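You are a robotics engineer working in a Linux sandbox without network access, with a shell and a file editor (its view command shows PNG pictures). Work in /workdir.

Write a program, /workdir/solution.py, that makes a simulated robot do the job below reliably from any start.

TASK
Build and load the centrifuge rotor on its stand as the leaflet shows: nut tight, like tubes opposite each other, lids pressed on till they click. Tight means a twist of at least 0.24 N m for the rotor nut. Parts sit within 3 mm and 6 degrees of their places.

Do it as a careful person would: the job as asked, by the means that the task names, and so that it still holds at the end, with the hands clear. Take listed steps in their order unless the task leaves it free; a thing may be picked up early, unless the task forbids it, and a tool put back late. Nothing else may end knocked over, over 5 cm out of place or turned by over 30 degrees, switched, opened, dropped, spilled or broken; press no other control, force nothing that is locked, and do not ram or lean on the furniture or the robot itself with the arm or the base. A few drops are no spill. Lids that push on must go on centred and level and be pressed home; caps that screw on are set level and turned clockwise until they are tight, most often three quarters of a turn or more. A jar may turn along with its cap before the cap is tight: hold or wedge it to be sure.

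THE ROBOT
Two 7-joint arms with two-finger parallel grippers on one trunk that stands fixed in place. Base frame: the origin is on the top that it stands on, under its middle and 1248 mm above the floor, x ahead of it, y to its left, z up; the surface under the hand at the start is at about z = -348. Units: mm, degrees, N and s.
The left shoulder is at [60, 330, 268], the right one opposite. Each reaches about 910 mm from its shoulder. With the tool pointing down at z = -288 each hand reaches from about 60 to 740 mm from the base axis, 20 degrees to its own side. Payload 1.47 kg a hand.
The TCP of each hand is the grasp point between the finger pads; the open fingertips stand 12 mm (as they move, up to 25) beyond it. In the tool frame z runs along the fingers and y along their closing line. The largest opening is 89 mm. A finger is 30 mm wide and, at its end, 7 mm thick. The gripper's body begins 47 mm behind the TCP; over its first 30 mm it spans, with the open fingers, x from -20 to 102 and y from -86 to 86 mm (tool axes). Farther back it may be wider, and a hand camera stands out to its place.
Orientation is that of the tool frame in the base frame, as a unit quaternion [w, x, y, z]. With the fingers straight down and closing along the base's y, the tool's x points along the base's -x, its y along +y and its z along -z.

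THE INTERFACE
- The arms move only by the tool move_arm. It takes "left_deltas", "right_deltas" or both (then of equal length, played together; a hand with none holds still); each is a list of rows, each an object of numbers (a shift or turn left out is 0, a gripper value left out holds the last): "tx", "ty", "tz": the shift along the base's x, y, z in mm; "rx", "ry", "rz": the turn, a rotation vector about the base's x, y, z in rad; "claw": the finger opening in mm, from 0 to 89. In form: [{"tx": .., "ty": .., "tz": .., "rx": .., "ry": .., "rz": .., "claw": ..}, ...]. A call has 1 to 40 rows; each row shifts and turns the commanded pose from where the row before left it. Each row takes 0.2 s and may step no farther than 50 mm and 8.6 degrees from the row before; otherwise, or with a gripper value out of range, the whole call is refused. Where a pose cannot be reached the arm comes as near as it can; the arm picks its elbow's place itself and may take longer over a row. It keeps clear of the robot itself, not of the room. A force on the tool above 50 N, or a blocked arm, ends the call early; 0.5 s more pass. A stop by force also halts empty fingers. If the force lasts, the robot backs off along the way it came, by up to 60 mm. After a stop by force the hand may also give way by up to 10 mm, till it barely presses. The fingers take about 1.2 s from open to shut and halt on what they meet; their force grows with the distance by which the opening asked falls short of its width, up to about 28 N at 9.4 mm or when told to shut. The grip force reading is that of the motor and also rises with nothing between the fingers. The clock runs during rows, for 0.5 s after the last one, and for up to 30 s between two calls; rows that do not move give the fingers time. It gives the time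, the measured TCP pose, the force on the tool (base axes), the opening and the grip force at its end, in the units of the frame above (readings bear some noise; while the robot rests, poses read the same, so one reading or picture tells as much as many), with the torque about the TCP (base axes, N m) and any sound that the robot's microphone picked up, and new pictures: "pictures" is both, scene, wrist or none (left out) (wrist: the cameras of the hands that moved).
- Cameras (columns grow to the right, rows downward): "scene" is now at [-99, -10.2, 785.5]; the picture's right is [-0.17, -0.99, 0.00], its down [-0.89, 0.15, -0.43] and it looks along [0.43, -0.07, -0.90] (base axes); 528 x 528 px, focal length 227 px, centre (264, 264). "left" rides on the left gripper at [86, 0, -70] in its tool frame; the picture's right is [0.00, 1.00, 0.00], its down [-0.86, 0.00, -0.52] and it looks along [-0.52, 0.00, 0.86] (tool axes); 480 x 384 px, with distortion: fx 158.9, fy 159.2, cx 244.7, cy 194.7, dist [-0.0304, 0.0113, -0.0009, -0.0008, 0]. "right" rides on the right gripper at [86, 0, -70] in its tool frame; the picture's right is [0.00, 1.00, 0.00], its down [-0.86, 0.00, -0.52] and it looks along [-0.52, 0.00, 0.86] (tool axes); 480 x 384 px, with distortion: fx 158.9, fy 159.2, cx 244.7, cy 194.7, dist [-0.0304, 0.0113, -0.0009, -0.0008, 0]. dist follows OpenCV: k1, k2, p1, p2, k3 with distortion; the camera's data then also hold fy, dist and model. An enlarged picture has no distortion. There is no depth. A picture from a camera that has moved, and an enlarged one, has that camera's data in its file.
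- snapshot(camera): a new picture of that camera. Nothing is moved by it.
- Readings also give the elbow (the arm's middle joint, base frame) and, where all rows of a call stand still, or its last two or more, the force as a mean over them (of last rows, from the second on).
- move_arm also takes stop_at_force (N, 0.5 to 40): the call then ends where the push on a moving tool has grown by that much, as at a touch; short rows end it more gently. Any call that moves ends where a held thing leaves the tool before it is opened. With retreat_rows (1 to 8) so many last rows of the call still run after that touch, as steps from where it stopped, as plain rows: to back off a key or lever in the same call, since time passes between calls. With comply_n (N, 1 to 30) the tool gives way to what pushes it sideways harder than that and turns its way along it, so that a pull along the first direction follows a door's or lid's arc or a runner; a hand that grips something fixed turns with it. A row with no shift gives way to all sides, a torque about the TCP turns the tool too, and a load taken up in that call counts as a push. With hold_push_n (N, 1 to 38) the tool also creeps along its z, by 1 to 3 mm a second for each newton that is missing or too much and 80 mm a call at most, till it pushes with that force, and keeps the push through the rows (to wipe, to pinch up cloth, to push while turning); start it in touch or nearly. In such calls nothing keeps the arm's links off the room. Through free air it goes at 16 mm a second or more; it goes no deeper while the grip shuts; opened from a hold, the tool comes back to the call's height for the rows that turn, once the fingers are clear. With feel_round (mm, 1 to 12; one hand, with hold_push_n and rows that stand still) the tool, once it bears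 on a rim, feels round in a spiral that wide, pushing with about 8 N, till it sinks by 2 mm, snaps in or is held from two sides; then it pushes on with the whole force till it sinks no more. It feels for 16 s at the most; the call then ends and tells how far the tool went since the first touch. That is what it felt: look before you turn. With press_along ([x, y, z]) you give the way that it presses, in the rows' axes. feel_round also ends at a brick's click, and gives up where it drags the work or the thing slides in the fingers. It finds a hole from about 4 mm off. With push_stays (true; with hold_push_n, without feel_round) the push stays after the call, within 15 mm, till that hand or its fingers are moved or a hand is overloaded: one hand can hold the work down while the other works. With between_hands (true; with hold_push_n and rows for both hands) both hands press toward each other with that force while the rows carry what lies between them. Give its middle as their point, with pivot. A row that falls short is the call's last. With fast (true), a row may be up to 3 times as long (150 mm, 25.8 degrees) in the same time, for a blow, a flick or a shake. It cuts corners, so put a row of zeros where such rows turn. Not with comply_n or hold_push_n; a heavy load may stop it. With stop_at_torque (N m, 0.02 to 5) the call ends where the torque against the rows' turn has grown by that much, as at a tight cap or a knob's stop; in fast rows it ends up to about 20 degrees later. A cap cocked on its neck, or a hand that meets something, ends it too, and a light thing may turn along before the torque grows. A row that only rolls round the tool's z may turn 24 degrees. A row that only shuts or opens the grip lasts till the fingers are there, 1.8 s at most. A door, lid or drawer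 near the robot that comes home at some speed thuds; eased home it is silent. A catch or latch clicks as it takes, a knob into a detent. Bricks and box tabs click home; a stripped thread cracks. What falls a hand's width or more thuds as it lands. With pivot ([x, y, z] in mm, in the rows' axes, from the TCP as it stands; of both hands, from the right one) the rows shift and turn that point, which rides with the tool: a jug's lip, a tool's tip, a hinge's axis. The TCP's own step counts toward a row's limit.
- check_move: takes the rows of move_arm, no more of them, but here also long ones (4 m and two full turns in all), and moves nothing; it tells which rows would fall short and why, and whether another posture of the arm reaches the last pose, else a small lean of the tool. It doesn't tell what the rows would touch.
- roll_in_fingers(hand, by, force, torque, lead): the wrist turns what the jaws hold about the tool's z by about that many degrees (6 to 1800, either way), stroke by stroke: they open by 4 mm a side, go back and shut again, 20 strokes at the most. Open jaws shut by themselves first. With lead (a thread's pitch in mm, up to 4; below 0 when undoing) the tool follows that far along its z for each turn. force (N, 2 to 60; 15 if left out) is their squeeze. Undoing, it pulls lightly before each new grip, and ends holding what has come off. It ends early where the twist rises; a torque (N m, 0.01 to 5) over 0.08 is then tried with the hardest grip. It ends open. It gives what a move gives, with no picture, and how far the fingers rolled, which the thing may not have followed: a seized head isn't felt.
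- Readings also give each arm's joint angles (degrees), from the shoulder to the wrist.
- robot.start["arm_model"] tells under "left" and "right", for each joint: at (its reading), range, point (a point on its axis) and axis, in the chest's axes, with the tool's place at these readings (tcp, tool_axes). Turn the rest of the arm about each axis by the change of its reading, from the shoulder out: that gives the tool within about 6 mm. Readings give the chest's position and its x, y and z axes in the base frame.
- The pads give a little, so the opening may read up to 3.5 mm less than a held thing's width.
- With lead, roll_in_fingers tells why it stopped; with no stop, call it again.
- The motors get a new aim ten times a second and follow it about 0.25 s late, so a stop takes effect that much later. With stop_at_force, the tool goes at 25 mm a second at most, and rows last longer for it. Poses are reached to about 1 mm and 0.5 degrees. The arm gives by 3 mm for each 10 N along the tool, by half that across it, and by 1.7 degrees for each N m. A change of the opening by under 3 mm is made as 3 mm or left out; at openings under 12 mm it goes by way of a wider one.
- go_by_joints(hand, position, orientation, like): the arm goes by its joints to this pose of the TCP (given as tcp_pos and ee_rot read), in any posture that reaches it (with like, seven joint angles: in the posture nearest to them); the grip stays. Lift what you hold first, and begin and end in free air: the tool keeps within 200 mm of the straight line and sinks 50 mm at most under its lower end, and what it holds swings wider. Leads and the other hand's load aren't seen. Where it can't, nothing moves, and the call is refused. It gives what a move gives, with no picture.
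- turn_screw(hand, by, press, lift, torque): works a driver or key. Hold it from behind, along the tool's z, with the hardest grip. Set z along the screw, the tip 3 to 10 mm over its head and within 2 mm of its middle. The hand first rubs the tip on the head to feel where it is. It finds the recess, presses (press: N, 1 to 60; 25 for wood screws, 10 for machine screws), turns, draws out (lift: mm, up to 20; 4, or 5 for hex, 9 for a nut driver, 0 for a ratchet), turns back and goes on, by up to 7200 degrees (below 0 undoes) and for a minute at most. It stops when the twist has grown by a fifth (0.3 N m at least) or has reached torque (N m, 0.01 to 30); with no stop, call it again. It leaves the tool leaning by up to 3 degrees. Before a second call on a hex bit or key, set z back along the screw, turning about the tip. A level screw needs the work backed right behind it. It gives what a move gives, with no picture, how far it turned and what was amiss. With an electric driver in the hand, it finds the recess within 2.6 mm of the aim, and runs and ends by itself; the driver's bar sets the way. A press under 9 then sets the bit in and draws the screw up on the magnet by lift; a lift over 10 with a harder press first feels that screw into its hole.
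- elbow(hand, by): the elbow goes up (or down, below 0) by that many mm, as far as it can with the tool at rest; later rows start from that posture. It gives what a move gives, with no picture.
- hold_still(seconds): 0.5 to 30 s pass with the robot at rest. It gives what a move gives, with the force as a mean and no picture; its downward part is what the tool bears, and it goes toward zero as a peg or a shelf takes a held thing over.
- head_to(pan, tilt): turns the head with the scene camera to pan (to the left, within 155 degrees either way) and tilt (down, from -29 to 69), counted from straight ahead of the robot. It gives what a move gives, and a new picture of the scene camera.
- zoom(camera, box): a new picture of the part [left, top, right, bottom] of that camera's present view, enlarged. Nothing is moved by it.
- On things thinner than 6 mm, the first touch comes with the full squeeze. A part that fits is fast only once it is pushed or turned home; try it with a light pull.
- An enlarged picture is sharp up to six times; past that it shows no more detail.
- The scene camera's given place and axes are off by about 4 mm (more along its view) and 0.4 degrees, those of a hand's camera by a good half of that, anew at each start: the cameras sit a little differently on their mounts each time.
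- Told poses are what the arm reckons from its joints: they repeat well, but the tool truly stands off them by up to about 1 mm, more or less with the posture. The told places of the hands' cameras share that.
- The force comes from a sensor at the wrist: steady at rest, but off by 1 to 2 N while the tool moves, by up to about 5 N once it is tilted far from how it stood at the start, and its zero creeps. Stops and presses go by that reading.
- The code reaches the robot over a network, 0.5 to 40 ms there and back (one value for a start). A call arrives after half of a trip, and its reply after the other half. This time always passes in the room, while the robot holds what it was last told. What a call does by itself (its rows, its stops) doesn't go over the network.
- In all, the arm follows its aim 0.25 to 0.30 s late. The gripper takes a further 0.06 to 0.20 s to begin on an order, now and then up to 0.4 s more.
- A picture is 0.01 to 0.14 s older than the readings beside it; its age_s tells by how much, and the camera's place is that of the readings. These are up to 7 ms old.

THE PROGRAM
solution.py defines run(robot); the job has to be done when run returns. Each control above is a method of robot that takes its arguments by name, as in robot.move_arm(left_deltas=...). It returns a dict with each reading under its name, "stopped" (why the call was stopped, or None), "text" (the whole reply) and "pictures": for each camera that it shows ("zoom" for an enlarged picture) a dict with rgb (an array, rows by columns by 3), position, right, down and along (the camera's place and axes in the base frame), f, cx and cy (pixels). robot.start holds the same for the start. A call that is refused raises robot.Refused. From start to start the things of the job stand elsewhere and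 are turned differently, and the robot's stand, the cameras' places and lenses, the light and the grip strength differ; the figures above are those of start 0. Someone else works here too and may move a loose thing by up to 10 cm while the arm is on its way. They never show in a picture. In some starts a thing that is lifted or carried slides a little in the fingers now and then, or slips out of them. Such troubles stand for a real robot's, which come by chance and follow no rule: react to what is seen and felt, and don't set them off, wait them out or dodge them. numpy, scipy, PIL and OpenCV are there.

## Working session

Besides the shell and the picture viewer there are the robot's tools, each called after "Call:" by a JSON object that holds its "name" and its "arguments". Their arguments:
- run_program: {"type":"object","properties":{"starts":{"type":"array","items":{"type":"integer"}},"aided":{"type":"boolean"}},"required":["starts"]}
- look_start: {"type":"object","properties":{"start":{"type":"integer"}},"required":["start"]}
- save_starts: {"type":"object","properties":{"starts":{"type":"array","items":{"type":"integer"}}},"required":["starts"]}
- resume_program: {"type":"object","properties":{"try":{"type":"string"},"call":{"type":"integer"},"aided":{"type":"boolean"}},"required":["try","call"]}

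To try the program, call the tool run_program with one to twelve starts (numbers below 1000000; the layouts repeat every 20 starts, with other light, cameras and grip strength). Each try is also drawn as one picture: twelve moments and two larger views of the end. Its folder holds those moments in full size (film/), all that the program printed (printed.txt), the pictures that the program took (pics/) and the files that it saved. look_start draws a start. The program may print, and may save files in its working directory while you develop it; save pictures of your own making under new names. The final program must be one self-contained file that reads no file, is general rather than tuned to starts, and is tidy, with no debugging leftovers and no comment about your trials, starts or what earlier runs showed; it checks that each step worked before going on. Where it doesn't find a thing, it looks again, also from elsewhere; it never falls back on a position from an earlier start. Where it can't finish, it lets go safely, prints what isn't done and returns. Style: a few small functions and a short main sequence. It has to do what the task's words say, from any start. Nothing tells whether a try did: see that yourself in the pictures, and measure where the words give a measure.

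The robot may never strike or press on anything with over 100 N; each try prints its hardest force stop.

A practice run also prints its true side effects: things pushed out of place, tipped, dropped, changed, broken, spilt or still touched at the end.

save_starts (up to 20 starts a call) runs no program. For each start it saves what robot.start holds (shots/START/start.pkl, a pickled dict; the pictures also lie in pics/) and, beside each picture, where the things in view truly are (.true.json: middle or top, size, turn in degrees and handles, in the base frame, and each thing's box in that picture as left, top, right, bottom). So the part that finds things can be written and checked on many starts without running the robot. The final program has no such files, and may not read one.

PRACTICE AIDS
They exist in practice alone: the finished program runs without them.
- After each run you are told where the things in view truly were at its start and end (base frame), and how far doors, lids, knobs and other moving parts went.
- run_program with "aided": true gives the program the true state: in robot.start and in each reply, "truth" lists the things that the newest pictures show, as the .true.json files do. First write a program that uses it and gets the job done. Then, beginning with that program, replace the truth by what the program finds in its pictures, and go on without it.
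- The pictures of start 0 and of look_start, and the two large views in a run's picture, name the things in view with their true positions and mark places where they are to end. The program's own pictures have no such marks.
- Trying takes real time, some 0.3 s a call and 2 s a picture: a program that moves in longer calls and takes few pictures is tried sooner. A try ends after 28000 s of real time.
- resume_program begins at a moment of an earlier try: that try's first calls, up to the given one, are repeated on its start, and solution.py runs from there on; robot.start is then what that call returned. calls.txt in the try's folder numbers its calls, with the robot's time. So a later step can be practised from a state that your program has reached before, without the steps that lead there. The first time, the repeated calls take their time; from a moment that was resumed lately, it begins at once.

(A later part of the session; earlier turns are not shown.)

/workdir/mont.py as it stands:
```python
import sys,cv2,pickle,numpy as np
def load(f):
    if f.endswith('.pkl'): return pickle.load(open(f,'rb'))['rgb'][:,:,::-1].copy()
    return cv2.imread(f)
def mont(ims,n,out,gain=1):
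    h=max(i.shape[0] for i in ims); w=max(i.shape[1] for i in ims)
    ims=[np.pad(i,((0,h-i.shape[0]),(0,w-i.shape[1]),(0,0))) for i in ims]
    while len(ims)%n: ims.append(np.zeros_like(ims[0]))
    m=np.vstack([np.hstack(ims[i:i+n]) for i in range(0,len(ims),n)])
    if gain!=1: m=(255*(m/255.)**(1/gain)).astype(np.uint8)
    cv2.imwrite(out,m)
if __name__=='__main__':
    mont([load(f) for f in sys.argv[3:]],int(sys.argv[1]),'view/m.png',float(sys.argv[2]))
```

```bash
cd /workdir && cat src/d_arm.py src/e_bench.py
```

```text
# ---------------------------------------------------------------- the arms

OPEN = 89
TRAVEL_HEIGHT = 295


def finger_reach(opening):
    """How far the fingertips stand beyond the TCP; the fingers swing on links."""
    return np.sqrt(57 ** 2 - (opening / 2 - 7) ** 2) - 32


def hand_spheres(opening):
    """Spheres (x, y, z, radius) in the tool frame that cover the hand."""
    tip, pad = finger_reach(opening), opening / 2
    half = [(x, pad + 3.5, tip - 4.5, 4.5) for x in (-11, 0, 11)]
    half += [(x, pad + 7, tip - z, 9) for x in (-7, 7) for z in (17, 29, 41)]
    half += [(0, pad + 22, tip - 56, 13), (0, pad + 34, tip - 70, 13), (0, 20, -100, 35)]
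    half += [(x, y, -62, 15) for x in (-16, 16) for y in (12, 38)]
    middle = [(90, 0, -82, 22), (55, 0, -105, 14), (-40, 0, -92, 22), (-40, 0, -114, 22)]
    wrist = [(0, 0, -z, 42) for z in (150, 190, 230, 265)]
    return np.array(half + [(x, -y, z, r) for x, y, z, r in half] + middle + wrist)


@dataclass
class Room:
    """The bench, the shelf beside it and the robot's own columns."""
    bench: float
    edge: float
    free_side: int
    shelf_top: float
    columns: list

    @property
    def outward(self):
        return 90 - 90 * self.free_side

    def depth(self, pose):
        """How far in front of the shelf's edge a pose is."""
        return self.free_side * (pose[..., 0, 3] - self.edge)

    def gaps(self, centres, radii, posts=()):
        """Clearance of sphere sets from the shelf and from upright posts (x, y, radius, top)."""
        def from_corner(beside, above):
            return np.hypot(beside.clip(0), above.clip(0)) + np.maximum(beside, above).clip(max=0)
        x, y, z = np.moveaxis(centres, -1, 0)
        found = [from_corner(self.free_side * (x - self.edge), z - self.shelf_top)]
        found += [from_corner(np.hypot(x - px, y - py) - r, z - top) for px, py, r, top in posts]
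        return (np.array(found) - radii).min(-1)


class Chain:
    """Kinematics of one arm, for many postures (rows of joint angles in radians) at once."""

    def __init__(self, start, side):
        model = start["arm_model"][side]
        chest = frame(np.array(start["chest axes"]).T, start["chest position"])
        self.zero, self.limits = np.radians(model["at"]), np.radians(model["range"]).T
        self.points = apply(chest, model["point"])
        axes = np.array(model["axis"]) @ chest[:3, :3].T
        self.axes = axes / np.linalg.norm(axes, axis=1, keepdims=True)
        self.tool = chest @ frame(np.array(model["tool_axes"]).T, model["tcp"])

    def forward(self, joints):
        """Tool poses, and a point and a direction for each joint's axis."""
        pose = np.tile(np.eye(4), (len(joints), 1, 1))
        points, axes = [], []
        for point, axis, change in zip(self.points, self.axes, (joints - self.zero).T):
            points.append(pose[:, :3, :3] @ point + pose[:, :3, 3])
            axes.append(pose[:, :3, :3] @ axis)
            cross, change = np.cross(np.eye(3), axis), change[:, None, None]
            pose[:, :3, :3] @= np.eye(3) + np.sin(change) * cross + (1 - np.cos(change)) * (cross @ cross)
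            pose[:, :3, 3] = points[-1] - pose[:, :3, :3] @ point
        return pose @ self.tool, np.stack(points, 1), np.stack(axes, 1)

    def solve(self, poses, joints):
        """Postures near `joints` for the poses, and which of them reach."""
        joints = np.array(joints, float)
        poses = np.broadcast_to(poses, (len(joints), 4, 4))
        todo = np.arange(len(joints))
        for _ in range(30):
            tool, points, axes = self.forward(joints[todo])
            off = Rotation.from_matrix(poses[todo, :3, :3] @ tool[:, :3, :3].transpose(0, 2, 1))
            miss = np.hstack([poses[todo, :3, 3] - tool[:, :3, 3], 300 * off.as_rotvec()])
            rates = np.concatenate([np.cross(axes, tool[:, None, :3, 3] - points), 300 * axes], 2)
            square = rates.transpose(0, 2, 1) @ rates + 100 * np.eye(6)
            step = (rates @ np.linalg.solve(square, miss[..., None]))[..., 0]
            step /= np.maximum(1, np.abs(step).max(1, keepdims=True) / 0.4)
            joints[todo] = np.clip(joints[todo] + step, self.limits[0] + 0.1, self.limits[1] - 0.1)
            todo = todo[np.abs(miss).max(1) > 1]
            if not len(todo):
                break
        return joints, ~np.isin(np.arange(len(joints)), todo)

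    def seeds(self, pose):
        """Elbow-up postures toward the pose, with the forearm rolled by various amounts."""
        first, last = self.axes[0, 2], self.forward(np.zeros((1, 7)))[2][0, 6, 2]
        way = pose[:2, 3] - self.points[0, :2]
        heading = np.arctan2(way[1], way[0])
        roll = np.radians([0, 80, -80, 155, -155])
        seeds = np.tile(np.radians([0., 35, 0, 125, 0, 20, 0]), (len(roll), 1))
        seeds[:, 0], seeds[:, 4] = heading * np.sign(first), roll
        yaw = np.arctan2(pose[1, 0], pose[0, 0])
        seeds[:, 6] = (np.sign(last) * (yaw - heading) - roll + np.pi) % (2 * np.pi) - np.pi
        return seeds

    def forearm_spheres(self, joints):
        _, points, axes = self.forward(joints)
        wrist, across = points[:, 5], axes[:, 5]
        back = axes[:, 4] * np.sign(((points[:, 3] - wrist) * axes[:, 4]).sum(1))[:, None]
        return np.stack([wrist + a * across + b * back for a, b in FOREARM[:, :2]], 1), FOREARM[:, 2]

    def strain(self, joints):
        """How awkward postures are: near the joints' ends, stretched out or far from the arm's plane."""
        room = np.minimum(joints - self.limits[0], self.limits[1] - joints)
        stretched = (np.radians(50) - joints[:, 3]).clip(0)
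        return (60 * (0.35 - room).clip(0) ** 2).sum(1) + 60 * stretched ** 2 + joints[:, 2::2] ** 2 @ [1, 0.25, 0.1]


FOREARM = np.array([(-30, 0, 50), (30, 0, 50), (-25, 60, 48), (25, 60, 48), (0, 130, 55), (0, 200, 55)], float)


class Arm:
    def __init__(self, robot, side):
        self.robot, self.side, self.chain = robot, side, Chain(robot.start, side)
        self.sign = 1 if side == "left" else -1
        self.room = self.stand = self.held = None
        self.note(robot.start)
        picture = robot.start["pictures"][side]
        self.mount = inverse(self.pose) @ camera_pose(picture)
        self.lens, self.size = (picture["f"], picture["cx"], picture["cy"]), picture["rgb"].shape[1::-1]
        self.correction = np.eye(4)

    def note(self, reply):
        w, x, y, z = reply[self.side + "_ee_rot"]
        self.pose = frame(Rotation.from_quat([x, y, z, w]).as_matrix(), reply[self.side + "_tcp_pos"])
        self.joints = np.radians(reply[self.side + "_joint angles"])
        self.opening = reply[self.side + "_width"]
        self.force, self.torque = (np.array(reply[self.side + name]) for name in ("_ft_force", "_torque"))
        self.reply = reply
        return reply

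    def rows(self, rows, **options):
        return self.note(self.robot.move_arm(**{self.side + "_deltas": rows}, **options))

    def move(self, pose, step=35, **options):
        """Goes straight to the pose. Returns why it stopped short, or None."""
        way = pose[:3, 3] - self.pose[:3, 3]
        spin = Rotation.from_matrix(pose[:3, :3] @ self.pose[:3, :3].T).as_rotvec()
        count = int(max(np.linalg.norm(way) / step, np.linalg.norm(spin) / 0.12)) + 1
        row = dict(zip(("tx", "ty", "tz", "rx", "ry", "rz"), (np.r_[way, spin] / count).tolist()))
        for done in range(0, count, 40):
            if self.rows([row] * min(40, count - done), **options)["stopped"]:
                return self.reply["stopped"]

    def glide(self, pose, **options):
        """Goes straight to the pose through what should be free air."""
        stopped = self.move(pose, **options)
        if stopped:
            raise Setback(f"the {self.side} hand was stopped: {stopped}")

    def claw(self, opening):
        self.rows([{"claw": float(min(opening, OPEN))}, {}])

    def rise(self, height=TRAVEL_HEIGHT):
        missing = self.room.bench + height - self.pose[2, 3]
        if missing > 5:
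            self.glide(shift(z=missing) @ self.pose)

    def look(self, point, radius):
        """An enlarged picture of what lies within `radius` of the point."""
        box = zoom_box(self.pose @ self.mount, self.lens, self.size, point, radius)
        view = View(self.robot.zoom(camera=self.side, box=box)["pictures"]["zoom"], self.correction)
        view.blockers = [(self.pose, finger_solids(self.opening))]
        return view

    def clearance(self, joints):
        """Room between the shelf and the hand or forearm, for each posture."""
        tools, hand = self.chain.forward(joints)[0], hand_spheres(OPEN)
        centres = hand[:, :3] @ tools[:, :3, :3].transpose(0, 2, 1) + tools[:, None, :3, 3]
        return np.minimum(self.room.gaps(centres, hand[:, 3], self.room.columns).min(0),
                          self.room.gaps(*self.chain.forearm_spheres(joints))[0] - 8)

    def postures(self, poses):
        """For each pose, several postures and their costs."""
        seeds = np.array([[self.joints, *self.chain.seeds(pose)] for pose in poses])
        joints, reached = self.chain.solve(np.repeat(poses, seeds.shape[1], 0), seeds.reshape(-1, 7))
        gap = self.clearance(joints)
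        cost = self.chain.strain(joints) + ((30 - gap).clip(0) / 8) ** 2
        cost += 0.1 * ((joints - self.joints) ** 2).sum(1)
        return joints.reshape(seeds.shape), np.where(reached & (gap > 0), cost, np.inf).reshape(seeds.shape[:2])

    def leg(self, start, end):
        """Postures from one posture to another with the TCP on a straight line, or None."""
        ends = self.chain.forward(np.array([start, end]))[0]
        count = int(np.abs(end - start).max() / 0.15) + 2
        share = np.linspace(0, 1, count)[:, None]
        joints = start + share * (end - start)
        poses = self.chain.forward(joints)[0]
        poses[:, :3, 3] = ends[0, :3, 3] + share * (ends[1, :3, 3] - ends[0, :3, 3])
        along = ends[0, :3, 2] + share * (ends[1, :3, 2] - ends[0, :3, 2])
        level = np.cross(poses[:, :3, 2], along / np.linalg.norm(along, axis=1, keepdims=True))
        poses[:, :3, :3] = Rotation.from_rotvec(level).as_matrix() @ poses[:, :3, :3]
        joints, reached = self.chain.solve(poses, joints)
        gaps = self.clearance(joints)
        smooth = np.abs(np.diff(joints, axis=0)).max() < 0.5
        return joints if reached.all() and smooth and gaps.min() > min(12, gaps[0] - 2, gaps[-1] - 2) else None

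    def routes(self, goal):
        """Ways to the posture `goal`: the direct one, then ones that keep away from the shelf."""
        yield self.leg(self.joints, goal)
        ends = self.chain.forward(np.array([self.joints, goal]))[0]
        for lift in (0, 110):
            out = ends.copy()
            out[:, 0, 3] = self.room.edge + self.room.free_side * self.room.depth(out).clip(220, 300)
            out[:, 2, 3] += lift
            stops, reached = self.chain.solve(out, [self.joints, goal])
            stops = [self.joints, *stops, goal]
            legs = [self.leg(a, b) for a, b in zip(stops, stops[1:])]
            yield np.vstack(legs) if reached.all() and all(leg is not None for leg in legs) else None

    def follow(self, route, pose):
        """Runs along the route in joint moves that are short enough to stay on it."""
        for joints, following in zip(route, [*route[1:], None]):
            if following is not None and (np.abs(following - self.joints) * ([1] * 6 + [0.4])).max() < 0.6:
                continue
            goal = pose if following is None else self.chain.forward(joints[None])[0][0]
            x, y, z, w = Rotation.from_matrix(goal[:3, :3]).as_quat().tolist()
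            reply = self.robot.go_by_joints(hand=self.side, position=goal[:3, 3].tolist(),
                                            orientation=[w, x, y, z], like=np.degrees(joints).tolist())
            if self.note(reply)["stopped"]:
                raise Setback(f"the {self.side} arm was stopped on its way: {reply['stopped']}")

    def travel(self, pose):
        """Goes over everything to a place above the pose, in a posture that can go down to it."""
        self.rise()
        above = at(pose, [*pose[:2, 3], max(pose[2, 3], self.room.bench + TRAVEL_HEIGHT)])
        (options,), (costs,) = self.postures([pose])
        for goal in options[np.argsort(costs)][:np.isfinite(costs).sum()]:
            for share in (0.25, 0.5, 0.75, 1):
                between = at(pose, pose[:3, 3] + share * (above[:3, 3] - pose[:3, 3]))
                (goal,), (reached,) = self.chain.solve(between, [goal])
            for route in self.routes(goal) if reached else ():
                try:
                    if route is not None:
                        return self.follow(route, above)
                except self.robot.Refused:
                    break
        raise Setback(f"the {self.side} arm finds no way to {pose[:3, 3].round()}")

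    def easiest(self, poses):
        return poses[np.argmin(self.postures(poses)[1].min(1) + 0.2 * np.arange(len(poses)))]

    def inspect(self, point, radius, distance, turns, lean=0, beside=(0, 0)):
        """A picture of the point from that far, with the camera at one of the `turns` from the open side."""
        poses = [pointing_down(self.room.outward + yaw, lean) for yaw in turns]
        pose = self.easiest([at(pose, point - apply(pose @ self.mount, (*beside, distance))) for pose in poses])
        self.travel(pose)
        self.glide(pose)
        return self.look(point, radius)

    def park(self):
        """Waits high up at its own side of the bench."""
        place = (self.room.edge + 250 * self.room.free_side, 500 * self.sign, self.room.bench + 380)
        if np.linalg.norm(self.pose[:3, 3] - place) > 20:
            self.travel(self.easiest([at(pointing_down(yaw), place) for yaw in range(0, 360, 45)]))


# ---------------------------------------------------------------- finding things

SHELF_RISE = 348
STAND_VIEWS = ((0, 0, 190), (-85, 0, 210), (85, 0, 210), (40, -18, 200), (-40, 18, 230))


def stand_guesses(view, levels):
    guesses = [spot for level in levels for spot in view.spots(STAND, level)]
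    return sorted(guesses, key=lambda spot: -spot.rating)


def find_stand(robot):
    """The stand as the head camera sees it, and the picture in which it was found."""
    pan, tilt = robot.start["head pan, tilt"]
    for aside in (0, 25, -25):
        reply = robot.head_to(pan=pan + aside, tilt=tilt) if aside else robot.start
        picture = reply["pictures"]["scene"]
        scene, tried = View(picture), []
        for guess in stand_guesses(scene, range(-500, 150, 50)):
            pixel = scene.project(guess.middle())
            if len(tried) < 6 and all(np.linalg.norm(pixel - other) > 20 for other in tried):
                tried.append(pixel)
                box = zoom_box(scene.pose, (scene.f, *scene.centre), scene.size, guess.middle(), 190)
                view = View(robot.zoom(camera="scene", box=box)["pictures"]["zoom"])
                for closer in stand_guesses(view, range(-500, 150, 25))[:3]:
                    pivot = at(view.pose, closer.pose[:3, 3])
                    pose = view.fit(STAND, closer.pose, (10, 10, 90, 0, 0, 0), pivot)
                    stand = view.rated(STAND, view.fit(STAND, pose, (3, 3, 25, 0, 0, 0), pivot))
                    if stand.rating > 0.4:
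                        return stand.pose, scene
    raise Setback("the stand is not to be seen")


def find_room(scene, stand):
    """Finds the shelf's edge: the step from shade to light on the way from the stand to the shelf."""
    x, y, bench = stand[:3, 3]
    free_side = 1 if bench < -SHELF_RISE / 2 else -1
    xs, ys = x - free_side * np.arange(100, 480, 2), y + np.arange(-300, 300, 4)
    strip = np.dstack([*np.meshgrid(xs, ys), np.full((len(ys), len(xs)), bench + SHELF_RISE)])
    light = np.log(sample(scene.tone, scene.project(strip)).mean(2) + 12)
    edge = xs[1 + (light[:, 2:] - light[:, :-2]).clip(-0.06, 0.06).mean(0).argmax()]
    columns = [(60, 330, 55, 330), (60, -330, 55, 330), (0, 0, 45, 900)]
    return Room(bench, edge, free_side, bench + SHELF_RISE + 3, columns)


def calibrate(arm, stand):
    """Finds the stand as this arm reckons, and how the hand camera really sits, from several sides."""
    view = arm.inspect(stand[:3, 3] + 50 * Z, 140, 330, (0, 45, -45, 90, -90, 180))
    stand = view.fit(STAND, stand, (20, 20, 25, 0, 0, 0))
    views = []
    for yaw, lean, distance in STAND_VIEWS:
        try:
            views.append(arm.inspect(stand[:3, 3] + 80 * Z, 65, distance, yaw + np.array([0, 20, -20, 180]), lean))
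        except Setback:
            continue
    places = [view.fit(STAND, stand, (9, 9, 9, 0, 0, 0)) for view in views]
    yaw = max(range(0, 90, 3), key=lambda a: sum(v.support(STAND, p @ turn(Z, a))[0] for v, p in zip(views, places)))
    matches = []
    for view, place in zip(views, places):
        pose = view.fit(STAND, place @ turn(Z, yaw), (3, 3, 3, 0.4, 0.4, 3))
        points, pixels, normals = view.edges(STAND, pose)
        offsets, trust = view.offsets(pixels, normals)
        if view.support(STAND, pose)[0] > LIKELY:
            matches.append((view, apply(inverse(pose), points), pixels + offsets[:, None] * normals, normals, trust))
    if len(matches) < 3:
        raise Setback(f"the {arm.side} hand camera doesn't see the stand well")

    def solution(values):
        return twist(values[:6]), shift(*values[6:9]) @ stand @ turn(Z, yaw + values[9])

    def misfit(values):
        correction, pose = solution(values)
        errors = [values / (3, 3, 3, 0.3, 0.3, 0.3, 9, 9, 9, 5)]
        for view, points, pixels, normals, trust in matches:
            view.pose = view.told @ correction
            errors.append(trust * ((view.project(apply(pose, points)) - pixels) * normals).sum(1))
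        return np.concatenate(errors)

    rough = least_squares(misfit, np.zeros(10), loss="soft_l1").x
    arm.correction, arm.stand = solution(least_squares(misfit, rough, loss="cauchy").x)


class Workplace:
    """The two arms and what they have seen on the bench."""

    def __init__(self, robot):
        self.arms = [Arm(robot, side) for side in ("left", "right")]
        self.loose, self.built, self.rack = [], [], []
        self.stand, scene = find_stand(robot)
        self.room = find_room(scene, self.stand)
        for arm in self.arms:
            arm.room = self.room
        for arm in self.arms:
            calibrate(self.use(arm), self.stand)
            scene.pose = shift(*(arm.stand - self.stand)[:3, 3]) @ scene.pose
            self.stand = arm.stand
            vars(self.room).update(vars(find_room(scene, self.stand)))

    def use(self, arm):
        for other in self.arms:
            if other is not arm:
                other.park()
        return arm

    def missing(self, shape):
        """How many parts of the shape are not on the rotor yet."""
        return KIT[shape] - sum(step.shape is shape for step in self.built)

    def on_bench(self, shape, pose):
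        return at(pose, [*pose[:2, 3], self.room.bench + (RACK_FLOOR if shape is SLIM_TUBE else 0)])

    def observe(self, view):
        """Brings the list of loose parts up to date with a picture."""
        kept = []
        spots = [spot for shape in KIT if self.missing(shape)
                 for spot in view.spots(shape, self.on_bench(shape, self.stand)[2, 3])
                 if apart(spot.pose, self.stand) > STAND.radius + 10 and self.room.depth(spot.pose) > 10]
        for part in sorted((view.settle(spot.shape, spot.pose) for spot in spots), key=lambda part: -part.rating):
            if part.rating > LIKELY and not any(view.covers(other, part) for other in kept):
                kept.append(part)
        self.loose = [part for part in self.loose if not view.refutes(part, self.loose)]
        for part in kept:
            rivals = [other for other in self.loose if apart(other.pose, part.pose) < 30]
            if all(other.rating < part.rating for other in rivals):
                self.loose = [other for other in self.loose if other not in rivals] + [part]

    def known(self, shape):
        """The likeliest loose parts of the shape."""
        parts = sorted((part for part in self.loose if part.shape is shape), key=lambda part: -part.rating)
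        return parts[:self.missing(shape)]

    def survey(self, depths=(400, 170), sides=(170, 440), turned=0):
        """Looks over the bench with both hand cameras, at these distances from the shelf and the stand."""
        for arm in self.arms[::-1]:
            self.use(arm)
            for depth, side in product(depths, sides):
                point = (self.room.edge + self.room.free_side * (depth + 60), self.stand[1, 3] + arm.sign * side,
                         self.room.bench + 50)
                turns = turned + arm.sign * np.array([0, 45, -45, 90, -90, 180])
                try:
                    self.observe(arm.inspect(np.array(point), 230, 350, turns, 15, (0, -75)))
                except Setback:
                    continue

    def note_rack(self):
        """The rack runs along the line through the slim tubes."""
        tubes = [part.pose[:2, 3] for part in self.known(SLIM_TUBE)]
        if len(tubes) == 2:
            places = np.linspace(-0.6, 1.6, 12)[:, None] * (tubes[1] - tubes[0]) + tubes[0]
            self.rack = [(x, y, 28, self.room.bench + 60) for x, y in places]

    def furnishings(self):
        """Posts where the rack and the leaning leaflet may be."""
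        room = self.room
        return self.rack + [(room.edge + room.free_side * depth, self.stand[1, 3] + y, 22, room.bench + top)
                            for depth, top in ((105, 50), (65, 110), (25, 170)) for y in range(-240, 241, 30)]

    def obstacles(self, but):
        """Posts that cover the rotor and the loose parts, but for one."""
        parts = [Part(STAND, self.stand), *(Part(step.shape, self.stand @ step.seat) for step in self.built)]
        parts += [part for shape in KIT for part in self.known(shape) if apart(part.pose, but.pose) > 15]
        return [post for part in parts for post in part.posts()]
```

```bash
cd /workdir && cat src/f_job.py; cat dev/rec.py dev/trace.py; cat mk.sh build.py
```

```text
# ---------------------------------------------------------------- the job

HOVER = 178
NUT_TORQUE = 0.35
NUT_PITCH = 1.25


@dataclass(eq=False)
class Step:
    """A part to be put on an earlier one (or the stand), at `offset` in that one's frame.

    `proud` is how far above its place it comes to rest before it is screwed or pressed home.
    """
    shape: Shape
    base: "Step"
    offset: np.ndarray
    proud: float = 0

    def __post_init__(self):
        self.seat = (self.base.seat if self.base else np.eye(4)) @ self.offset


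def leaflet():
    stand = Step(STAND, None, np.eye(4))
    yoke, nut = Step(YOKE, stand, shift(z=84)), Step(NUT, stand, shift(z=112), proud=7.5)
    buckets = [Step(BUCKET, yoke, turn(Z, 90 * i) @ shift(71.5, 0, -54)) for i in (0, 2, 1, 3)]
    adapters = [Step(shape, bucket, shift(z=4))
                for shape, bucket in zip(2 * [SLIM_ADAPTER] + 2 * [WIDE_ADAPTER], buckets)]
    tubes = [Step(shape, adapter, shift(z=5)) for shape, adapter in zip(2 * [SLIM_TUBE] + 2 * [WIDE_TUBE], adapters)]
    lids = [Step(LID, bucket, shift(z=82), proud=3) for bucket in buckets]
    return [yoke, nut, *buckets, *adapters, *tubes, *lids]


def aligned(goal, pose, symmetry):
    """`goal`, turned about its axis as near to `pose` as the symmetry allows."""
    local = inverse(goal) @ pose
    yaw = np.degrees(np.arctan2(local[1, 0] - local[0, 1], local[0, 0] + local[1, 1]))
    return goal @ turn(Z, round(yaw / symmetry) * symmetry if symmetry else yaw)


def grips(shape):
    """Tool poses in the part's frame, by yaw and lean, and how much each is disliked."""
    yaws, leans = np.arange(0, 360, 90 if shape is YOKE else 15), np.array([0, 10, -10, 20, -20])
    heights = shape.hold + finger_reach(shape.width) * np.cos(np.radians(leans)) + 15 * np.sin(np.radians(abs(leans)))
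    poses = [[at(pointing_down(yaw, lean), height * Z) for lean, height in zip(leans, heights)] for yaw in yaws]
    trunnions_hidden = (shape is BUCKET) * 3 * np.cos(np.radians(yaws[:, None])) ** 2
    return np.array(poses), abs(leans) / 3 + trunnions_hidden


def hand_gaps(place, tools, opening, posts):
    hand = hand_spheres(opening)
    centres = hand[:, :3] @ np.swapaxes(tools[..., :3, :3], -1, -2) + tools[..., None, :3, 3]
    near = [post for post in posts if np.linalg.norm(post[:2] - centres.reshape(-1, 3)[0, :2]) < 300]
    return place.room.gaps(centres, hand[:, 3], near)[1:].min(0, initial=50)


def choose_grip(place, step, part):
    """The cost, arm and grip (tool pose in the part's frame) that suit both the part's place and its seat."""
    poses, dislike = grips(part.shape)
    opening = part.shape.width + 16
    gaps = hand_gaps(place, part.pose @ poses, opening, place.obstacles(part))
    loose_gaps = hand_gaps(place, part.pose @ poses, opening, place.furnishings())
    dislike = dislike + ((14 - gaps).clip(0) / 2) ** 2 + ((10 - loose_gaps).clip(0, 25) / 4) ** 2
    period = int(len(poses) * part.shape.symmetry / 360) or 1
    choices = []
    for arm in place.arms:
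        take, put = (arm.postures((pose @ poses).reshape(-1, 4, 4))[1].min(1).reshape(poses.shape[:2])
                     for pose in (part.pose, arm.stand @ step.seat))
        put = np.min([np.roll(put, by, 0) for by in range(0, len(poses), period)], 0)
        cost = np.where(gaps > 1, dislike + take + put.clip(max=80), np.inf)
        best = np.unravel_index(cost.argmin(), cost.shape)
        choices.append((cost[best], arm, poses[best]))
    return min(choices, key=lambda choice: choice[0])


def locate(place, shape):
    """Where parts of the shape stand; looks over the bench again if none is known."""
    for depths, sides, turned in (((300, 100), (60, 330), 30), ((480, 240, 60), (100, 300, 500), -40)):
        if not place.known(shape):
            place.survey(depths, sides, turned)
    if not place.known(shape):
        raise Setback(f"no {shape.name} is to be seen")
    return place.known(shape)


def fetch(place, step):
    """Picks up a part for the step and returns the arm that holds it."""
    shape = step.shape
    choices = [(*choose_grip(place, step, part), part) for part in locate(place, shape)]
    cost, arm, grip, part = min(choices, key=lambda choice: choice[0])
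    if not np.isfinite(cost):
        raise Setback(f"the {shape.name} is out of reach")
    place.use(arm).claw(shape.width + 16)
    arm.travel(part.pose @ grip)
    place.observe(arm.look(part.middle(), 170))
    if not any(apart(part.pose, other.pose) < 8 for other in place.known(shape)):
        raise Setback(f"the {shape.name} is not where it was")
    arm.glide(shift(z=shape.height - shape.hold + 20) @ part.pose @ grip)
    view = arm.look(part.middle(), shape.radius + 45)
    part = view.rated(shape, view.fit(shape, part.pose, (7, 7, 1, 0, 0, 6 * bool(shape.symmetry))))
    place.loose = [other for other in place.loose if apart(other.pose, part.pose) > 20]
    if part.rating < LIKELY:
        raise Setback(f"the {shape.name} is not where it was")
    arm.glide(shift(z=shape.height - shape.hold + 8) @ part.pose @ grip)
    arm.glide(part.pose @ grip, step=5, stop_at_force=6)
    arm.claw(0)
    if abs(arm.opening - shape.width + 1) > 3:
        raise Setback(f"the fingers missed the {shape.name}")
    arm.held = Part(shape, inverse(arm.pose) @ part.pose)
    arm.glide(shift(z=70) @ arm.pose, step=10)
    return arm


def look_at_held(arm):
    """Measures how the part sits between the fingers, where it may have slid."""
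    shape, pose = arm.held.shape, arm.pose @ arm.held.pose
    view = arm.look(apply(pose, 0.65 * shape.height * Z), max(shape.radius + 15, 0.5 * shape.height))
    pivot = frame(np.column_stack([np.cross(arm.pose[:3, 1], pose[:3, 2]), arm.pose[:3, 1], pose[:3, 2]]),
                  apply(pose, (shape.hold + 8) * Z))
    spin = 4 * bool(shape.symmetry)
    fits = [view.rated(shape, view.fit(shape, pose, spread, pivot))
            for spread in ((2, 0.7, 2, 0.3, 1, spin), (5, 0.7, 12, 0.3, 12, spin))]
    part = fits[1] if fits[1].rating > 1.15 * fits[0].rating else fits[0]
    if part.rating < 0.6 * LIKELY:
        raise Setback(f"the {shape.name} is not seen in the hand")
    arm.held = Part(shape, inverse(arm.pose) @ part.pose)


def look_at_built(place, arm, step, spread):
    """Measures a part of the rotor."""
    pose = arm.stand @ step.seat
    view = arm.look(apply(pose, 0.8 * step.shape.height * Z), step.shape.radius + 30)
    view.blockers += [(arm.stand @ other.seat, other.shape.solids) for other in place.built if other is not step]
    if arm.held:
        view.blockers.append((arm.pose @ arm.held.pose, [*arm.held.shape.solids, *arm.held.shape.clear]))
    pose = view.fit(step.shape, pose, (*spread, 0, 0, 2 * bool(step.shape.symmetry)))
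    return Part(step.shape, pose, view.support(step.shape, pose)[0])


def hover(place, arm, step):
    """Carries the part to above its seat and returns its goal as the hand camera sees it."""
    seat, shape = arm.stand @ step.seat, step.shape
    tools = [seat @ turn(Z, yaw) @ inverse(arm.held.pose) for yaw in range(0, 360, shape.symmetry or 15)]
    tool = arm.easiest(tools)
    back = -35 * np.cross(tool[:3, 1], -Z)
    arm.travel(tool)
    arm.glide(shift(*back[:2], HOVER - step.seat[2, 3]) @ tool)
    look_at_held(arm)
    base = look_at_built(place, arm, step.base, (4, 4, 0.7))
    if base.rating < LIKELY:
        raise Setback(f"the {step.base.shape.name} is not seen in its place")
    return aligned(base.pose @ step.offset, arm.pose @ arm.held.pose, shape.symmetry)


def lower(arm, step, goal):
    """Lowers the part till it bears and returns how far above its resting place that is."""
    tool = goal @ inverse(arm.held.pose)
    entry = step.base.shape.height - step.offset[2, 3]
    arm.glide(shift(z=HOVER - step.seat[2, 3]) @ tool)
    for height in (entry + 12, entry + 4, step.proud - 6):
        if arm.move(shift(z=height) @ tool, step=5, stop_at_force=8):
            break
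    return arm.pose[2, 3] - tool[2, 3] - step.proud


def tighten(arm):
    for _ in range(6):
        reply = arm.note(arm.robot.roll_in_fingers(hand=arm.side, by=1080, torque=NUT_TORQUE, lead=NUT_PITCH))
        if "rose to the torque asked for" in reply["text"]:
            return
    raise Setback("the nut doesn't come tight")


def press_lid(arm, goal):
    """Pushes the lid till it clicks: first as it is held, then harder with the shut fingers on its top."""
    if "snap" in arm.rows([{}] * 10, hold_push_n=20, press_along=[0, 0, -1])["text"]:
        return
    release(arm, LID)
    arm.claw(20)
    top = at(arm.pose, apply(goal, (LID.height + finger_reach(20)) * Z))
    arm.glide(shift(z=15) @ top)
    arm.move(top, step=3, stop_at_force=5)
    if "snap" not in arm.rows([{}] * 20, hold_push_n=38, press_along=[0, 0, -1])["text"]:
        raise Setback("the lid doesn't click")


def release(arm, shape):
    arm.claw(shape.width + 14)
    arm.held = None
    arm.glide(shift(z=shape.height - shape.hold + 25) @ arm.pose, step=15)


def mount(place, arm, step):
    """Puts the held part in its seat and checks that it sits there."""
    for _ in range(4):
        goal = hover(place, arm, step)
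        if abs(lower(arm, step, goal)) < 3:
            break
    else:
        raise Setback(f"the {step.shape.name} doesn't go in")
    if step.shape is NUT:
        tighten(arm)
    if step.shape is LID:
        press_lid(arm, goal)
    release(arm, step.shape)
    arm.claw(OPEN)
    seen = look_at_built(place, arm, step, (4, 4, 6))
    step.seat = inverse(arm.stand) @ seen.pose
    place.built.append(step)


def complete(place, step):
    for _ in range(4):
        try:
            return mount(place, fetch(place, step), step)
        except Setback as setback:
            trouble = setback
            if any(arm.held for arm in place.arms):
                raise
            for arm in place.arms:
                arm.rise()
    raise trouble


def run(robot):
    place = Workplace(robot)
    place.survey()
    place.note_rack()
    for step in leaflet():
        complete(place, step)
    for arm in place.arms:
        arm.park()
import pickle as _pk, time as _tm
class Rec:
    """dev: records pictures + truth."""
    def __init__(s, robot):
        s.r=robot; s.Refused=robot.Refused; s.start=robot.start; s.log=[]; s.tag=''; s.state={}; s.n=0; s.t0=_tm.time(); s.seen=[]
    def __getattr__(s, name):
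        f=getattr(s.r,name)
        def call(**k):
            try: r=f(**k)
            except s.Refused as e: print(f'#{s.n} refused',name,e); raise
            s.n+=1
            s.state.update({a:b for a,b in r.items() if a.startswith(('left_','right_','time'))})
            odd=[l for l in r['text'].split('\n') if name!='zoom' and not l.startswith(('left','right','chest','head','time','hardest','stops')) and 'as much as was asked' not in l and l.strip()]
            if odd: print(f'#{s.n}   {name}:',' | '.join(odd)[:400])
            for cam,p in (r.get('pictures') or {}).items():
                p=dict(p); p['rgb']=cv2.imencode('.png',p['rgb'])[1]
                with open('rec.pkl','ab') as o: _pk.dump(dict(n=s.n,tag=s.tag,cam=k.get('camera',cam),pic=p,truth=r.get('truth'),state=dict(s.state)),o)
            return r
        return call
np.set_printoptions(suppress=True,precision=2,linewidth=220)
_NAMES={'rotor stand':STAND,'rotor yoke':YOKE,'rotor nut':NUT,'rotor bucket':BUCKET,'slim bore adapter':SLIM_ADAPTER,'wide bore adapter':WIDE_ADAPTER,'slim culture tube':SLIM_TUBE,'wide culture tube':WIDE_TUBE,'bucket lid':LID}
_R=[None]
def _six(p): return np.r_[p[:3,3],Rotation.from_matrix(p[:3,:3]).as_rotvec(degrees=True)]
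def _f(v):
    if isinstance(v,np.ndarray): return str(_six(v)) if v.shape==(4,4) else (str(v) if v.size<8 else '..')
    if isinstance(v,Part): return f'<{v.shape.name} {_six(v.pose)} r{v.rating:.2f}>'
    if isinstance(v,Step): return f'[{v.shape.name}]'
    if isinstance(v,Shape): return v.name
    if isinstance(v,Arm): return v.side
    if isinstance(v,float): return '%.2f'%v
    if isinstance(v,(tuple,list)): return '('+' '.join(_f(x) for x in v)+')'
    if isinstance(v,(int,str)) or v is None: return str(v)
    return ''
def _wrap(owner,name,after=None):
    fn=owner[name] if isinstance(owner,dict) else getattr(owner,name)
    def w(*a,**k):
        r=_R[0]; old=r.tag; r.tag=name
        try: out=fn(*a,**k)
        except Setback as e:
            print(f'#{r.n} !! {name}',_f(a),e); raise
        finally: r.tag=old
        print(f'#{r.n} {name}',_f(a),'->',_f(out),after(*a) if after else ''); return out
    if isinstance(owner,dict): owner[name]=w
    else: setattr(owner,name,w)
_g=globals()
_wrap(_g,'find_stand'); _wrap(_g,'calibrate',lambda a,s:f'corr {_six(a.correction)} stand {_six(a.stand)} edge {a.room.edge:.1f}')
_wrap(Workplace,'survey',lambda p,*a:'\n   '+'\n   '.join(_f(x)+('' if x in p.known(x.shape) else ' extra') for x in sorted(p.loose,key=lambda x:x.shape.name)))
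_wrap(_g,'fetch',lambda p,s:' '.join(f'{_f(a.held)} w{a.opening} q{np.degrees(a.joints).round()}' for a in p.arms if a.held))
_wrap(_g,'look_at_held',lambda a:_f(a.held)); _wrap(_g,'look_at_built',lambda p,a,s,sp:'nominal '+_f(a.stand@s.seat))
_wrap(_g,'lower',lambda a,s,g:f'F{a.force} T{a.torque*100}')
for _n in ('tighten','press_lid'): _wrap(_g,_n)
_run=run
_steps=leaflet()
def leaflet(): return _steps[_RESUME[1]:] if _RESUME else _steps
_complete=complete
def complete(place,step):
    i=_steps.index(step)
    _pk.dump(dict(n=_R[0].n,loose=[(p.shape.name,p.pose,p.rating) for p in place.loose],seats=[s.seat for s in _steps],rack=place.rack,stand=place.stand,room=vars(place.room),
        arms=[(a.correction,a.stand,a.mount,a.lens,a.size) for a in place.arms],start={k:v for k,v in place.arms[0].robot.start.items()}),open(f'state{i}.pkl','wb'))
    print(f'== step {i} {step.shape.name} at call {_R[0].n}')
    return _complete(place,step)
try: _RESUME
except NameError: _RESUME=None
if _RESUME:
    def _init(s,robot):
        d=_pk.load(open(f'/workdir/{_RESUME[0]}/state{_RESUME[1]}.pkl','rb')); robot.start=d['start']; robot.n=d['n']
        s.arms=[Arm(robot,x) for x in ('left','right')]; now=robot.hold_still(seconds=0.5); s.room=Room(**d['room']); s.stand=d['stand']; s.rack=d['rack']
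        for a,x in zip(s.arms,d['arms']): a.correction,a.stand,a.mount,a.lens,a.size=x; a.room=s.room; a.note(now)
        names={x.name:x for x in KIT}; s.loose=[Part(names[n],p,r) for n,p,r in d['loose']]; s.built=_steps[:_RESUME[1]]
        for st,seat in zip(_steps,d['seats']): st.seat=seat
        sv=Workplace.survey; s.survey=lambda *a: sv(s,*a) if a else None; s.note_rack=lambda:None
    Workplace.__init__=_init
def run(robot):
    _R[0]=Rec(robot)
    try: _run(_R[0])
    finally: print('calls',_R[0].n,'time',_R[0].state.get('time'),'real',round(_tm.time()-_R[0].t0),'cpu',round(_tm.process_time()))
#!/bin/bash
# mk.sh [rundir step] : dev build, optionally resuming
cd /workdir
if [ -n "$1" ]; then echo "_RESUME=('$1',$2)" > dev/resume.py; python3 -c "import pickle;print('resume call',pickle.load(open('$1/state$2.pkl','rb'))['n'])"; else echo "" > dev/resume.py; fi
python3 build.py dev/rec.py dev/resume.py dev/trace.py $EXTRA && python3 -c "import solution"
import sys,glob
s=''.join(open(f).read() for f in sorted(glob.glob('/workdir/src/*.py')))
open('/workdir/core.py','w').write(s)
for f in sys.argv[1:]: s+='\n\n'+open(f).read()
open('/workdir/solution.py','w').write(s.rstrip('\n')+'\n')
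```

```bash
cd /workdir && cat dl.py show.py t_plan.py; cat runs/013_start0/printed.txt | cut -c1-260 | tail -90
```

```text
import pickle, numpy as np, cv2, glob
from core import *
from mont import mont
np.set_printoptions(suppress=True,precision=2,linewidth=200)
def recs(d):
    out=[]
    with open(d+'/rec.pkl','rb') as f:
        while True:
            try: r=pickle.load(f)
            except EOFError: break
            r['pic']['rgb']=cv2.imdecode(r['pic']['rgb'],1); out.append(r)
    return out
def draw(pic,view,items,gam=1.3):
    im=(255*(pic['rgb'][:,:,::-1]/255.)**(1/gam)).astype(np.uint8).copy()
    for sh,pose in items:
        _,px,n=view.edges(sh,pose)
        if len(px)==0: continue
        o,t=view.offsets(px,n)
        for p,g in zip(px,t*np.exp(-o**2/2)):
            im[int(round(p[1])),int(round(p[0]))]=(0,255,0) if g>.3 else (0,0,255)
    return im
def toolpose(r):
    s=r['cam']; w,x,y,z=r['state'][s+'_ee_rot']
    return frame(Rotation.from_quat([x,y,z,w]).as_matrix(),r['state'][s+'_tcp_pos'])
SH={'rotor stand':STAND,'rotor yoke':YOKE,'rotor nut':NUT,'rotor bucket':BUCKET,'slim bore adapter':SLIM_ADAPTER,'wide bore adapter':WIDE_ADAPTER,'slim culture tube':SLIM_TUBE,'wide culture tube':WIDE_TUBE,'bucket lid':LID}
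def tpose(t): return at(turn(Z,t['yaw']),[*t['centre'][:2],t['foot_top_z'][0]])
def alltruth(R):
    th={}
    for r in R:
        for t in r['truth'] or []: th[(t['name'],tuple(t['centre']))]=t
    return list(th.values())
import re
def corrections(d):
    out={}
    if glob.glob(d+'/*_cal.npy'): return {s:twist(np.load(f'{d}/{s}_cal.npy')[:6]) for s in ('left','right')}
    for m in re.finditer(r'calibrate \((\w+) .*corr \[(.*?)\]',open(d+'/printed.txt').read()): out[m[1]]=twist(np.array(m[2].split(),float))
    return out
def mkview(r,C):
    v=View(r['pic'],C.get(r['cam'],np.eye(4))); v.blockers=[(toolpose(r),finger_solids(r['state'][r['cam']+'_width']))]; return v
"""show.py rundir cols n1 n2-n3 ...: recorded pictures with the printed fits"""
from dl import *
import sys
d=sys.argv[1]; R=recs(d); C=corrections(d) or corrections(open(d+'/solution.py').read().split("_RESUME=('")[1].split("'")[0]); txt=open(d+'/printed.txt').read().split('\n')
want=set()
for a in sys.argv[3:]:
    lo,hi=(a.split('-')*2)[:2]; want|=set(range(int(lo),int(hi)+1))
names={s.name:s for s in (*KIT,STAND)}; ims=[]
for r in R:
    if r['n'] in want:
        items=[]
        v=mkview(r,C) if r['cam']!='scene' else View(r['pic'])
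        for l in txt:
            if l.startswith(f"#{r['n']} "):
                for m in re.finditer(r'<([a-z ]+) \[(.*?)\]',l):
                    P=twist(np.array(m[2].split(),float)); items.append((names[m[1]],toolpose(r)@P if 'held' in l else P))
        im=draw(r['pic'],v,items); cv2.putText(im,f"{r['n']} {r['tag']}",(4,14),0,.5,(0,255,255),1); ims.append(im)
        if r['truth'] and r['cam']!='scene':
            T=toolpose(r); t=min(r['truth'],key=lambda t:np.linalg.norm(np.array(t['centre'])-apply(T,[0,0,50]))); print(r['n'],r['tag'],'tcp',T[:3,3],'yaw %.1f'%np.degrees(np.arctan2(T[1,0],T[0,0])),t['name'],t['centre'],t['yaw'],t['tilt'])
mont(ims,int(sys.argv[2]),'view/m.png')
from core import *
import pickle,json,time
np.set_printoptions(suppress=True,precision=1,linewidth=200)
def things(s):
    th={}
    for c in ['scene','left','right']:
        for t in json.load(open(f'shots/{s}/pics/000_{c}.true.json'))['things']: th[(t['name'],tuple(t['centre']))]=t
    return list(th.values())
class Fake:
    Refused=KeyError
    def __init__(s,n): s.start=pickle.load(open(f'shots/{n}/start.pkl','rb'))
if __name__=='__main__':
  for s in (0,1,14,19):
    rb=Fake(s); th=things(s); T=th[0]['foot_top_z'][0]
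    for side in ('left','right'):
        a=Arm(rb,side); print(s,side,a.mount[:3,3],a.mount[:3,2].round(3)*100)
        a.room=Room(T,512,-1,400,[(60,330,75,330),(60,-330,75,330),(0,0,50,900)]) if s==1 else Room(T,187 if s==19 else 137,1,0,[(60,330,75,330),(60,-330,75,330),(0,0,50,900)])
        for t in th:
            c=t['centre']
            if (c[1]>0)!=(side=='left') or (260<c[0]<600 and s!=1) or (s==1 and 150<c[0]<400): continue
            t0=time.time(); P=[at(pointing_down(y),[c[0],c[1],t['foot_top_z'][1]+8]) for y in range(-180,180,15)]
            q,cost=a.postures(P); i,j=np.unravel_index(cost.argmin(),cost.shape)
            print('  ',t['name'],c[:2],'yaw',-180+15*i,'cost %.1f'%cost.min(),'n',np.isfinite(cost.min(1)).sum(),np.degrees(q[i,j]).round(),'gap',a.clearance(q[i,j][None]),'%.2fs'%(time.time()-t0))
#31 calibrate (left [ 418.18  -56.1  -357.01   -0.      0.     -0.  ]) -> None corr [ 0.51 -0.98  4.24 -0.04 -0.19  0.44] stand [ 414.49  -56.48 -348.98   -0.      0.     84.12] edge 136.2
#61 calibrate (right [ 414.49  -56.48 -348.98   -0.      0.     84.12]) -> None corr [-0.62 -0.84  3.28  0.25 -0.12 -0.15] stand [ 412.71  -55.87 -348.91   -0.      0.     84.8 ] edge 132.5
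#97 survey () -> None 
   <bucket [ 586.84 -274.4  -348.69    0.      0.     77.62] r0.66>
   <bucket [ 456.76 -458.06 -348.81    0.      0.      2.65] r0.85>
   <bucket [ 238.94 -471.69 -349.06    0.      0.     16.91] r0.72>
   <bucket [ 338.13 -445.21 -348.7     0.      0.     57.79] r0.61>
   <bucket [ 389.27 -167.61 -348.57    0.      0.     87.58] r0.26> extra
   <lid [ 564.1    48.46 -348.96    0.      0.      0.  ] r0.59>
   <lid [ 475.63  433.31 -348.87    0.      0.      0.  ] r0.55>
   <lid [ 564.34  143.17 -348.95    0.      0.      0.  ] r0.52>
   <lid [ 585.55  273.56 -349.1     0.      0.      0.  ] r0.53>
   <nut [ 619.29 -381.46 -348.93    0.      0.      0.  ] r0.80>
   <slim adapter [ 350.43   74.83 -349.19    0.      0.      0.  ] r0.75>
   <slim adapter [ 362.45  282.3  -349.18    0.      0.      0.  ] r0.72>
   <slim tube [ 375.23  356.04 -343.83    0.      0.      0.  ] r0.68>
   <slim tube [ 262.83  355.97 -343.86    0.      0.      0.  ] r0.67>
   <slim tube [ 348.03  178.35 -343.83    0.      0.      0.  ] r0.31> extra
   <wide adapter [ 375.18  147.64 -349.31    0.      0.      0.  ] r0.77>
   <wide adapter [ 453.62  239.83 -349.22    0.      0.      0.  ] r0.73>
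   <wide tube [ 567.06  405.25 -348.87    0.      0.      0.  ] r0.80>
   <wide tube [ 254.63  280.7  -348.99    0.      0.      0.  ] r0.64>
   <yoke [ 385.23 -280.75 -349.7     0.      0.      6.76] r0.74>
== step 0 yoke at call 97
#111 fetch ( [yoke]) -> right <yoke [  -0.62    0.32   19.91 -179.76   -0.08   -0.16] r0.00> w72.0 q[  9.  66.   0. 132.   2. -19.   0.]
#115 look_at_held (right) -> None <yoke [   1.28   -1.28   19.68 -179.76    0.42   -0.06] r0.00>
#116 look_at_built ( right [stand] (4 4 0.70)) -> <stand [ 412.95  -55.44 -348.86   -0.      0.     84.65] r0.71> nominal [ 412.71  -55.87 -348.91   -0.      0.     84.8 ]
#120 lower (right [yoke] [ 412.95  -55.44 -264.86   -0.      0.     84.65]) -> -0.23 F[ 0.7  0.  -2.3] T[-9. -4.  1.]
#124 look_at_built ( right [yoke] (4 4 6)) -> <yoke [ 412.65  -56.07 -265.56   -0.      0.     84.57] r0.56> nominal [ 412.71  -55.87 -264.91   -0.      0.     84.8 ]
== step 1 nut at call 124
#135 fetch ( [nut]) -> right <nut [ -0.04  -1.37  28.61 178.47  23.39   0.  ] r0.00> w33.6 q[ -8.  75.   2.  85.  -7.  20. -16.]
#139 look_at_held (right) -> None <nut [   1.76   -1.74   29.   -178.44  -23.38    0.02] r0.00>
#140 look_at_built ( right [stand] (4 4 0.70)) -> <stand [ 412.74  -55.5  -348.87   -0.      0.     84.8 ] r0.81> nominal [ 412.71  -55.87 -348.91   -0.      0.     84.8 ]
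#144 lower (right [nut] [ 412.74  -55.5  -236.87   -0.      0.     84.88]) -> -0.33 F[0.2 0.2 0.6] T[-4.  5. -3.]
#145   roll_in_fingers: fingers rolled: 1080.0 | strokes: 7
#146   roll_in_fingers: fingers rolled: 990.0 | strokes: 7
#147   roll_in_fingers: fingers rolled: 85.0 | strokes: 3 | stopped: the twist at the wrist rose to the torque asked for
#147 tighten (right) -> None 
#151 look_at_built ( right [nut] (4 4 6)) -> <nut [ 412.87  -56.44 -236.33   -0.      0.     84.8 ] r0.69> nominal [ 412.71  -55.87 -236.91   -0.      0.     84.8 ]
== step 2 bucket at call 151
#162 fetch ( [bucket]) -> right <bucket [   0.41   -0.56   96.79 -126.62  127.35    0.06] r0.00> w48.1 q[ 12.  60.  -5. 104.  13.  17.   9.]
#167 look_at_held (right) -> None <bucket [   0.77   -0.23   95.94 -126.94  127.07   -0.06] r0.00>
#168 look_at_built ( right [yoke] (4 4 0.70)) -> <yoke [ 412.36  -55.99 -265.75   -0.      0.     84.65] r0.61> nominal [ 412.65  -56.07 -265.56   -0.      0.     84.57]
#172 lower (right [bucket] [ 419.03   15.19 -319.75   -0.      0.     84.65]) -> 0.81 F[ 0.6 -0.5  0.4] T[ 4.  7. -1.]
#176 look_at_built ( right [bucket] (4 4 6)) -> <bucket [ 418.71   16.09 -318.8    -0.      0.     84.99] r0.64> nominal [ 419.19   15.33 -318.91   -0.      0.     84.8 ]
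== step 3 bucket at call 176
#188 fetch ( [bucket]) -> right <bucket [  -0.13    1.17   97.27  127.32 -127.09    0.09] r0.00> w48.1 q[-22.  50.  -1. 148.  -3. -18.  10.]
#193 look_at_held (right) -> None <bucket [   0.04    0.29   96.43  127.4  -127.14    0.16] r0.00>
#194 look_at_built ( right [yoke] (4 4 0.70)) -> <yoke [ 412.43  -55.27 -265.82   -0.      0.     84.56] r0.59> nominal [ 412.65  -56.07 -265.56   -0.      0.     84.57]
#198 lower (right [bucket] [ 405.65 -126.45 -319.82   -0.      0.     84.56]) -> 0.99 F[ 0.8 -0.6 -0.1] T[-2.  8.  2.]
#202 look_at_built ( right [bucket] (4 4 6)) -> <bucket [ 405.29 -126.63 -319.62   -0.     -0.    -95.44] r0.64> nominal [ 406.23 -127.08 -318.91   -0.     -0.    -95.2 ]
== step 4 bucket at call 202
#213 fetch ( [bucket]) -> right <bucket [  -0.55   -0.26   96.99  127.45 -127.11    0.  ] r0.00> w48.1 q[-12.  52.  -1. 127.  27.   2.  47.]
#218 look_at_held (right) -> None <bucket [  -0.54   -1.83   97.25 -127.17  127.3     0.31] r0.00>
#219 look_at_built ( right [yoke] (4 4 0.70)) -> <yoke [ 412.63  -55.51 -266.16   -0.      0.     84.66] r0.56> nominal [ 412.65  -56.07 -265.56   -0.      0.     84.57]
#223 lower (right [bucket] [ 341.44  -48.86 -320.16    0.     -0.    174.66]) -> -0.10 F[ 0.3 -0.3 -0.2] T[-5. 18. -3.]
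#227 look_at_built ( right [bucket] (4 4 6)) -> <bucket [ 341.25  -48.47 -319.1     0.     -0.    174.67] r0.62> nominal [ 341.51  -49.4  -318.91    0.     -0.    174.8 ]
== step 5 bucket at call 227
#243 fetch ( [bucket]) -> right <bucket [   1.05    1.     96.71   68.92 -166.16    0.02] r0.00> w47.7 q[-72.  66.  34. 152.  46. -45.  25.]
#250 look_at_held (right) -> None <bucket [  1.44   0.5   95.78 -61.62 168.94  -0.02] r0.00>
#251 look_at_built ( right [yoke] (4 4 0.70)) -> <yoke [ 411.99  -56.22 -265.94   -0.      0.     84.58] r0.61> nominal [ 412.65  -56.07 -265.56   -0.      0.     84.57]
#255 lower (right [bucket] [ 483.17  -62.98 -319.94    0.     -0.    174.58]) -> 7.67 F[ 2.4  0.4 -0.8] T[ 5. -1. -6.]
#259 look_at_held (right) -> None <bucket [   1.03   -0.61   95.01   57.85 -170.12   -0.23] r0.00>
#260 look_at_built ( right [yoke] (4 4 0.70)) -> <yoke [ 411.64  -56.3  -265.84   -0.      0.     84.58] r0.57> nominal [ 412.65  -56.07 -265.56   -0.      0.     84.57]
#264 lower (right [bucket] [ 482.82  -63.06 -319.84    0.     -0.    174.58]) -> 59.62 F[ 0.5  0.7 -1.9] T[11.  9. -2.]
#268 look_at_held (right) -> None <bucket [  -1.1    -1.49   95.81   55.95 -171.06   -0.18] r0.00>
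#269 look_at_built ( right [yoke] (4 4 0.70)) -> <yoke [ 411.81  -56.16 -265.93   -0.      0.     84.62] r0.58> nominal [ 412.65  -56.07 -265.56   -0.      0.     84.57]
#273 lower (right [bucket] [ 483.    -62.86 -319.93    0.     -0.    174.62]) -> 9.42 F[ 0.3 -0.1 -2.1] T[2. 6. 0.]
#277 look_at_held (right) -> None <bucket [ -1.46  -1.36  95.81 -55.6  171.06   0.19] r0.00>
#278 look_at_built ( right [yoke] (4 4 0.70)) -> <yoke [ 411.92  -56.19 -266.04   -0.      0.     84.6 ] r0.59> nominal [ 412.65  -56.07 -265.56   -0.      0.     84.57]
#282 lower (right [bucket] [ 483.11  -62.92 -320.04    0.     -0.    174.6 ]) -> 8.53 F[ 0.3 -0.4 -2.3] T[5. 3. 1.]
calls 282 time 525.8 real 701 cpu 37
Traceback (most recent call last):
  File "solution.py", line 1159, in run
    try: _run(_R[0])
         ~~~~^^^^^^^
  File "solution.py", line 1075, in run
    complete(place, step)
    ~~~~~~~~^^^^^^^^^^^^^
  File "solution.py", line 1145, in complete
    return _complete(place,step)
  File "solution.py", line 1060, in complete
    return mount(place, fetch(place, step), step)
  File "solution.py", line 1045, in mount
    raise Setback(f"the {step.shape.name} doesn't go in")
<run_path>.Setback: the bucket doesn't go in
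```

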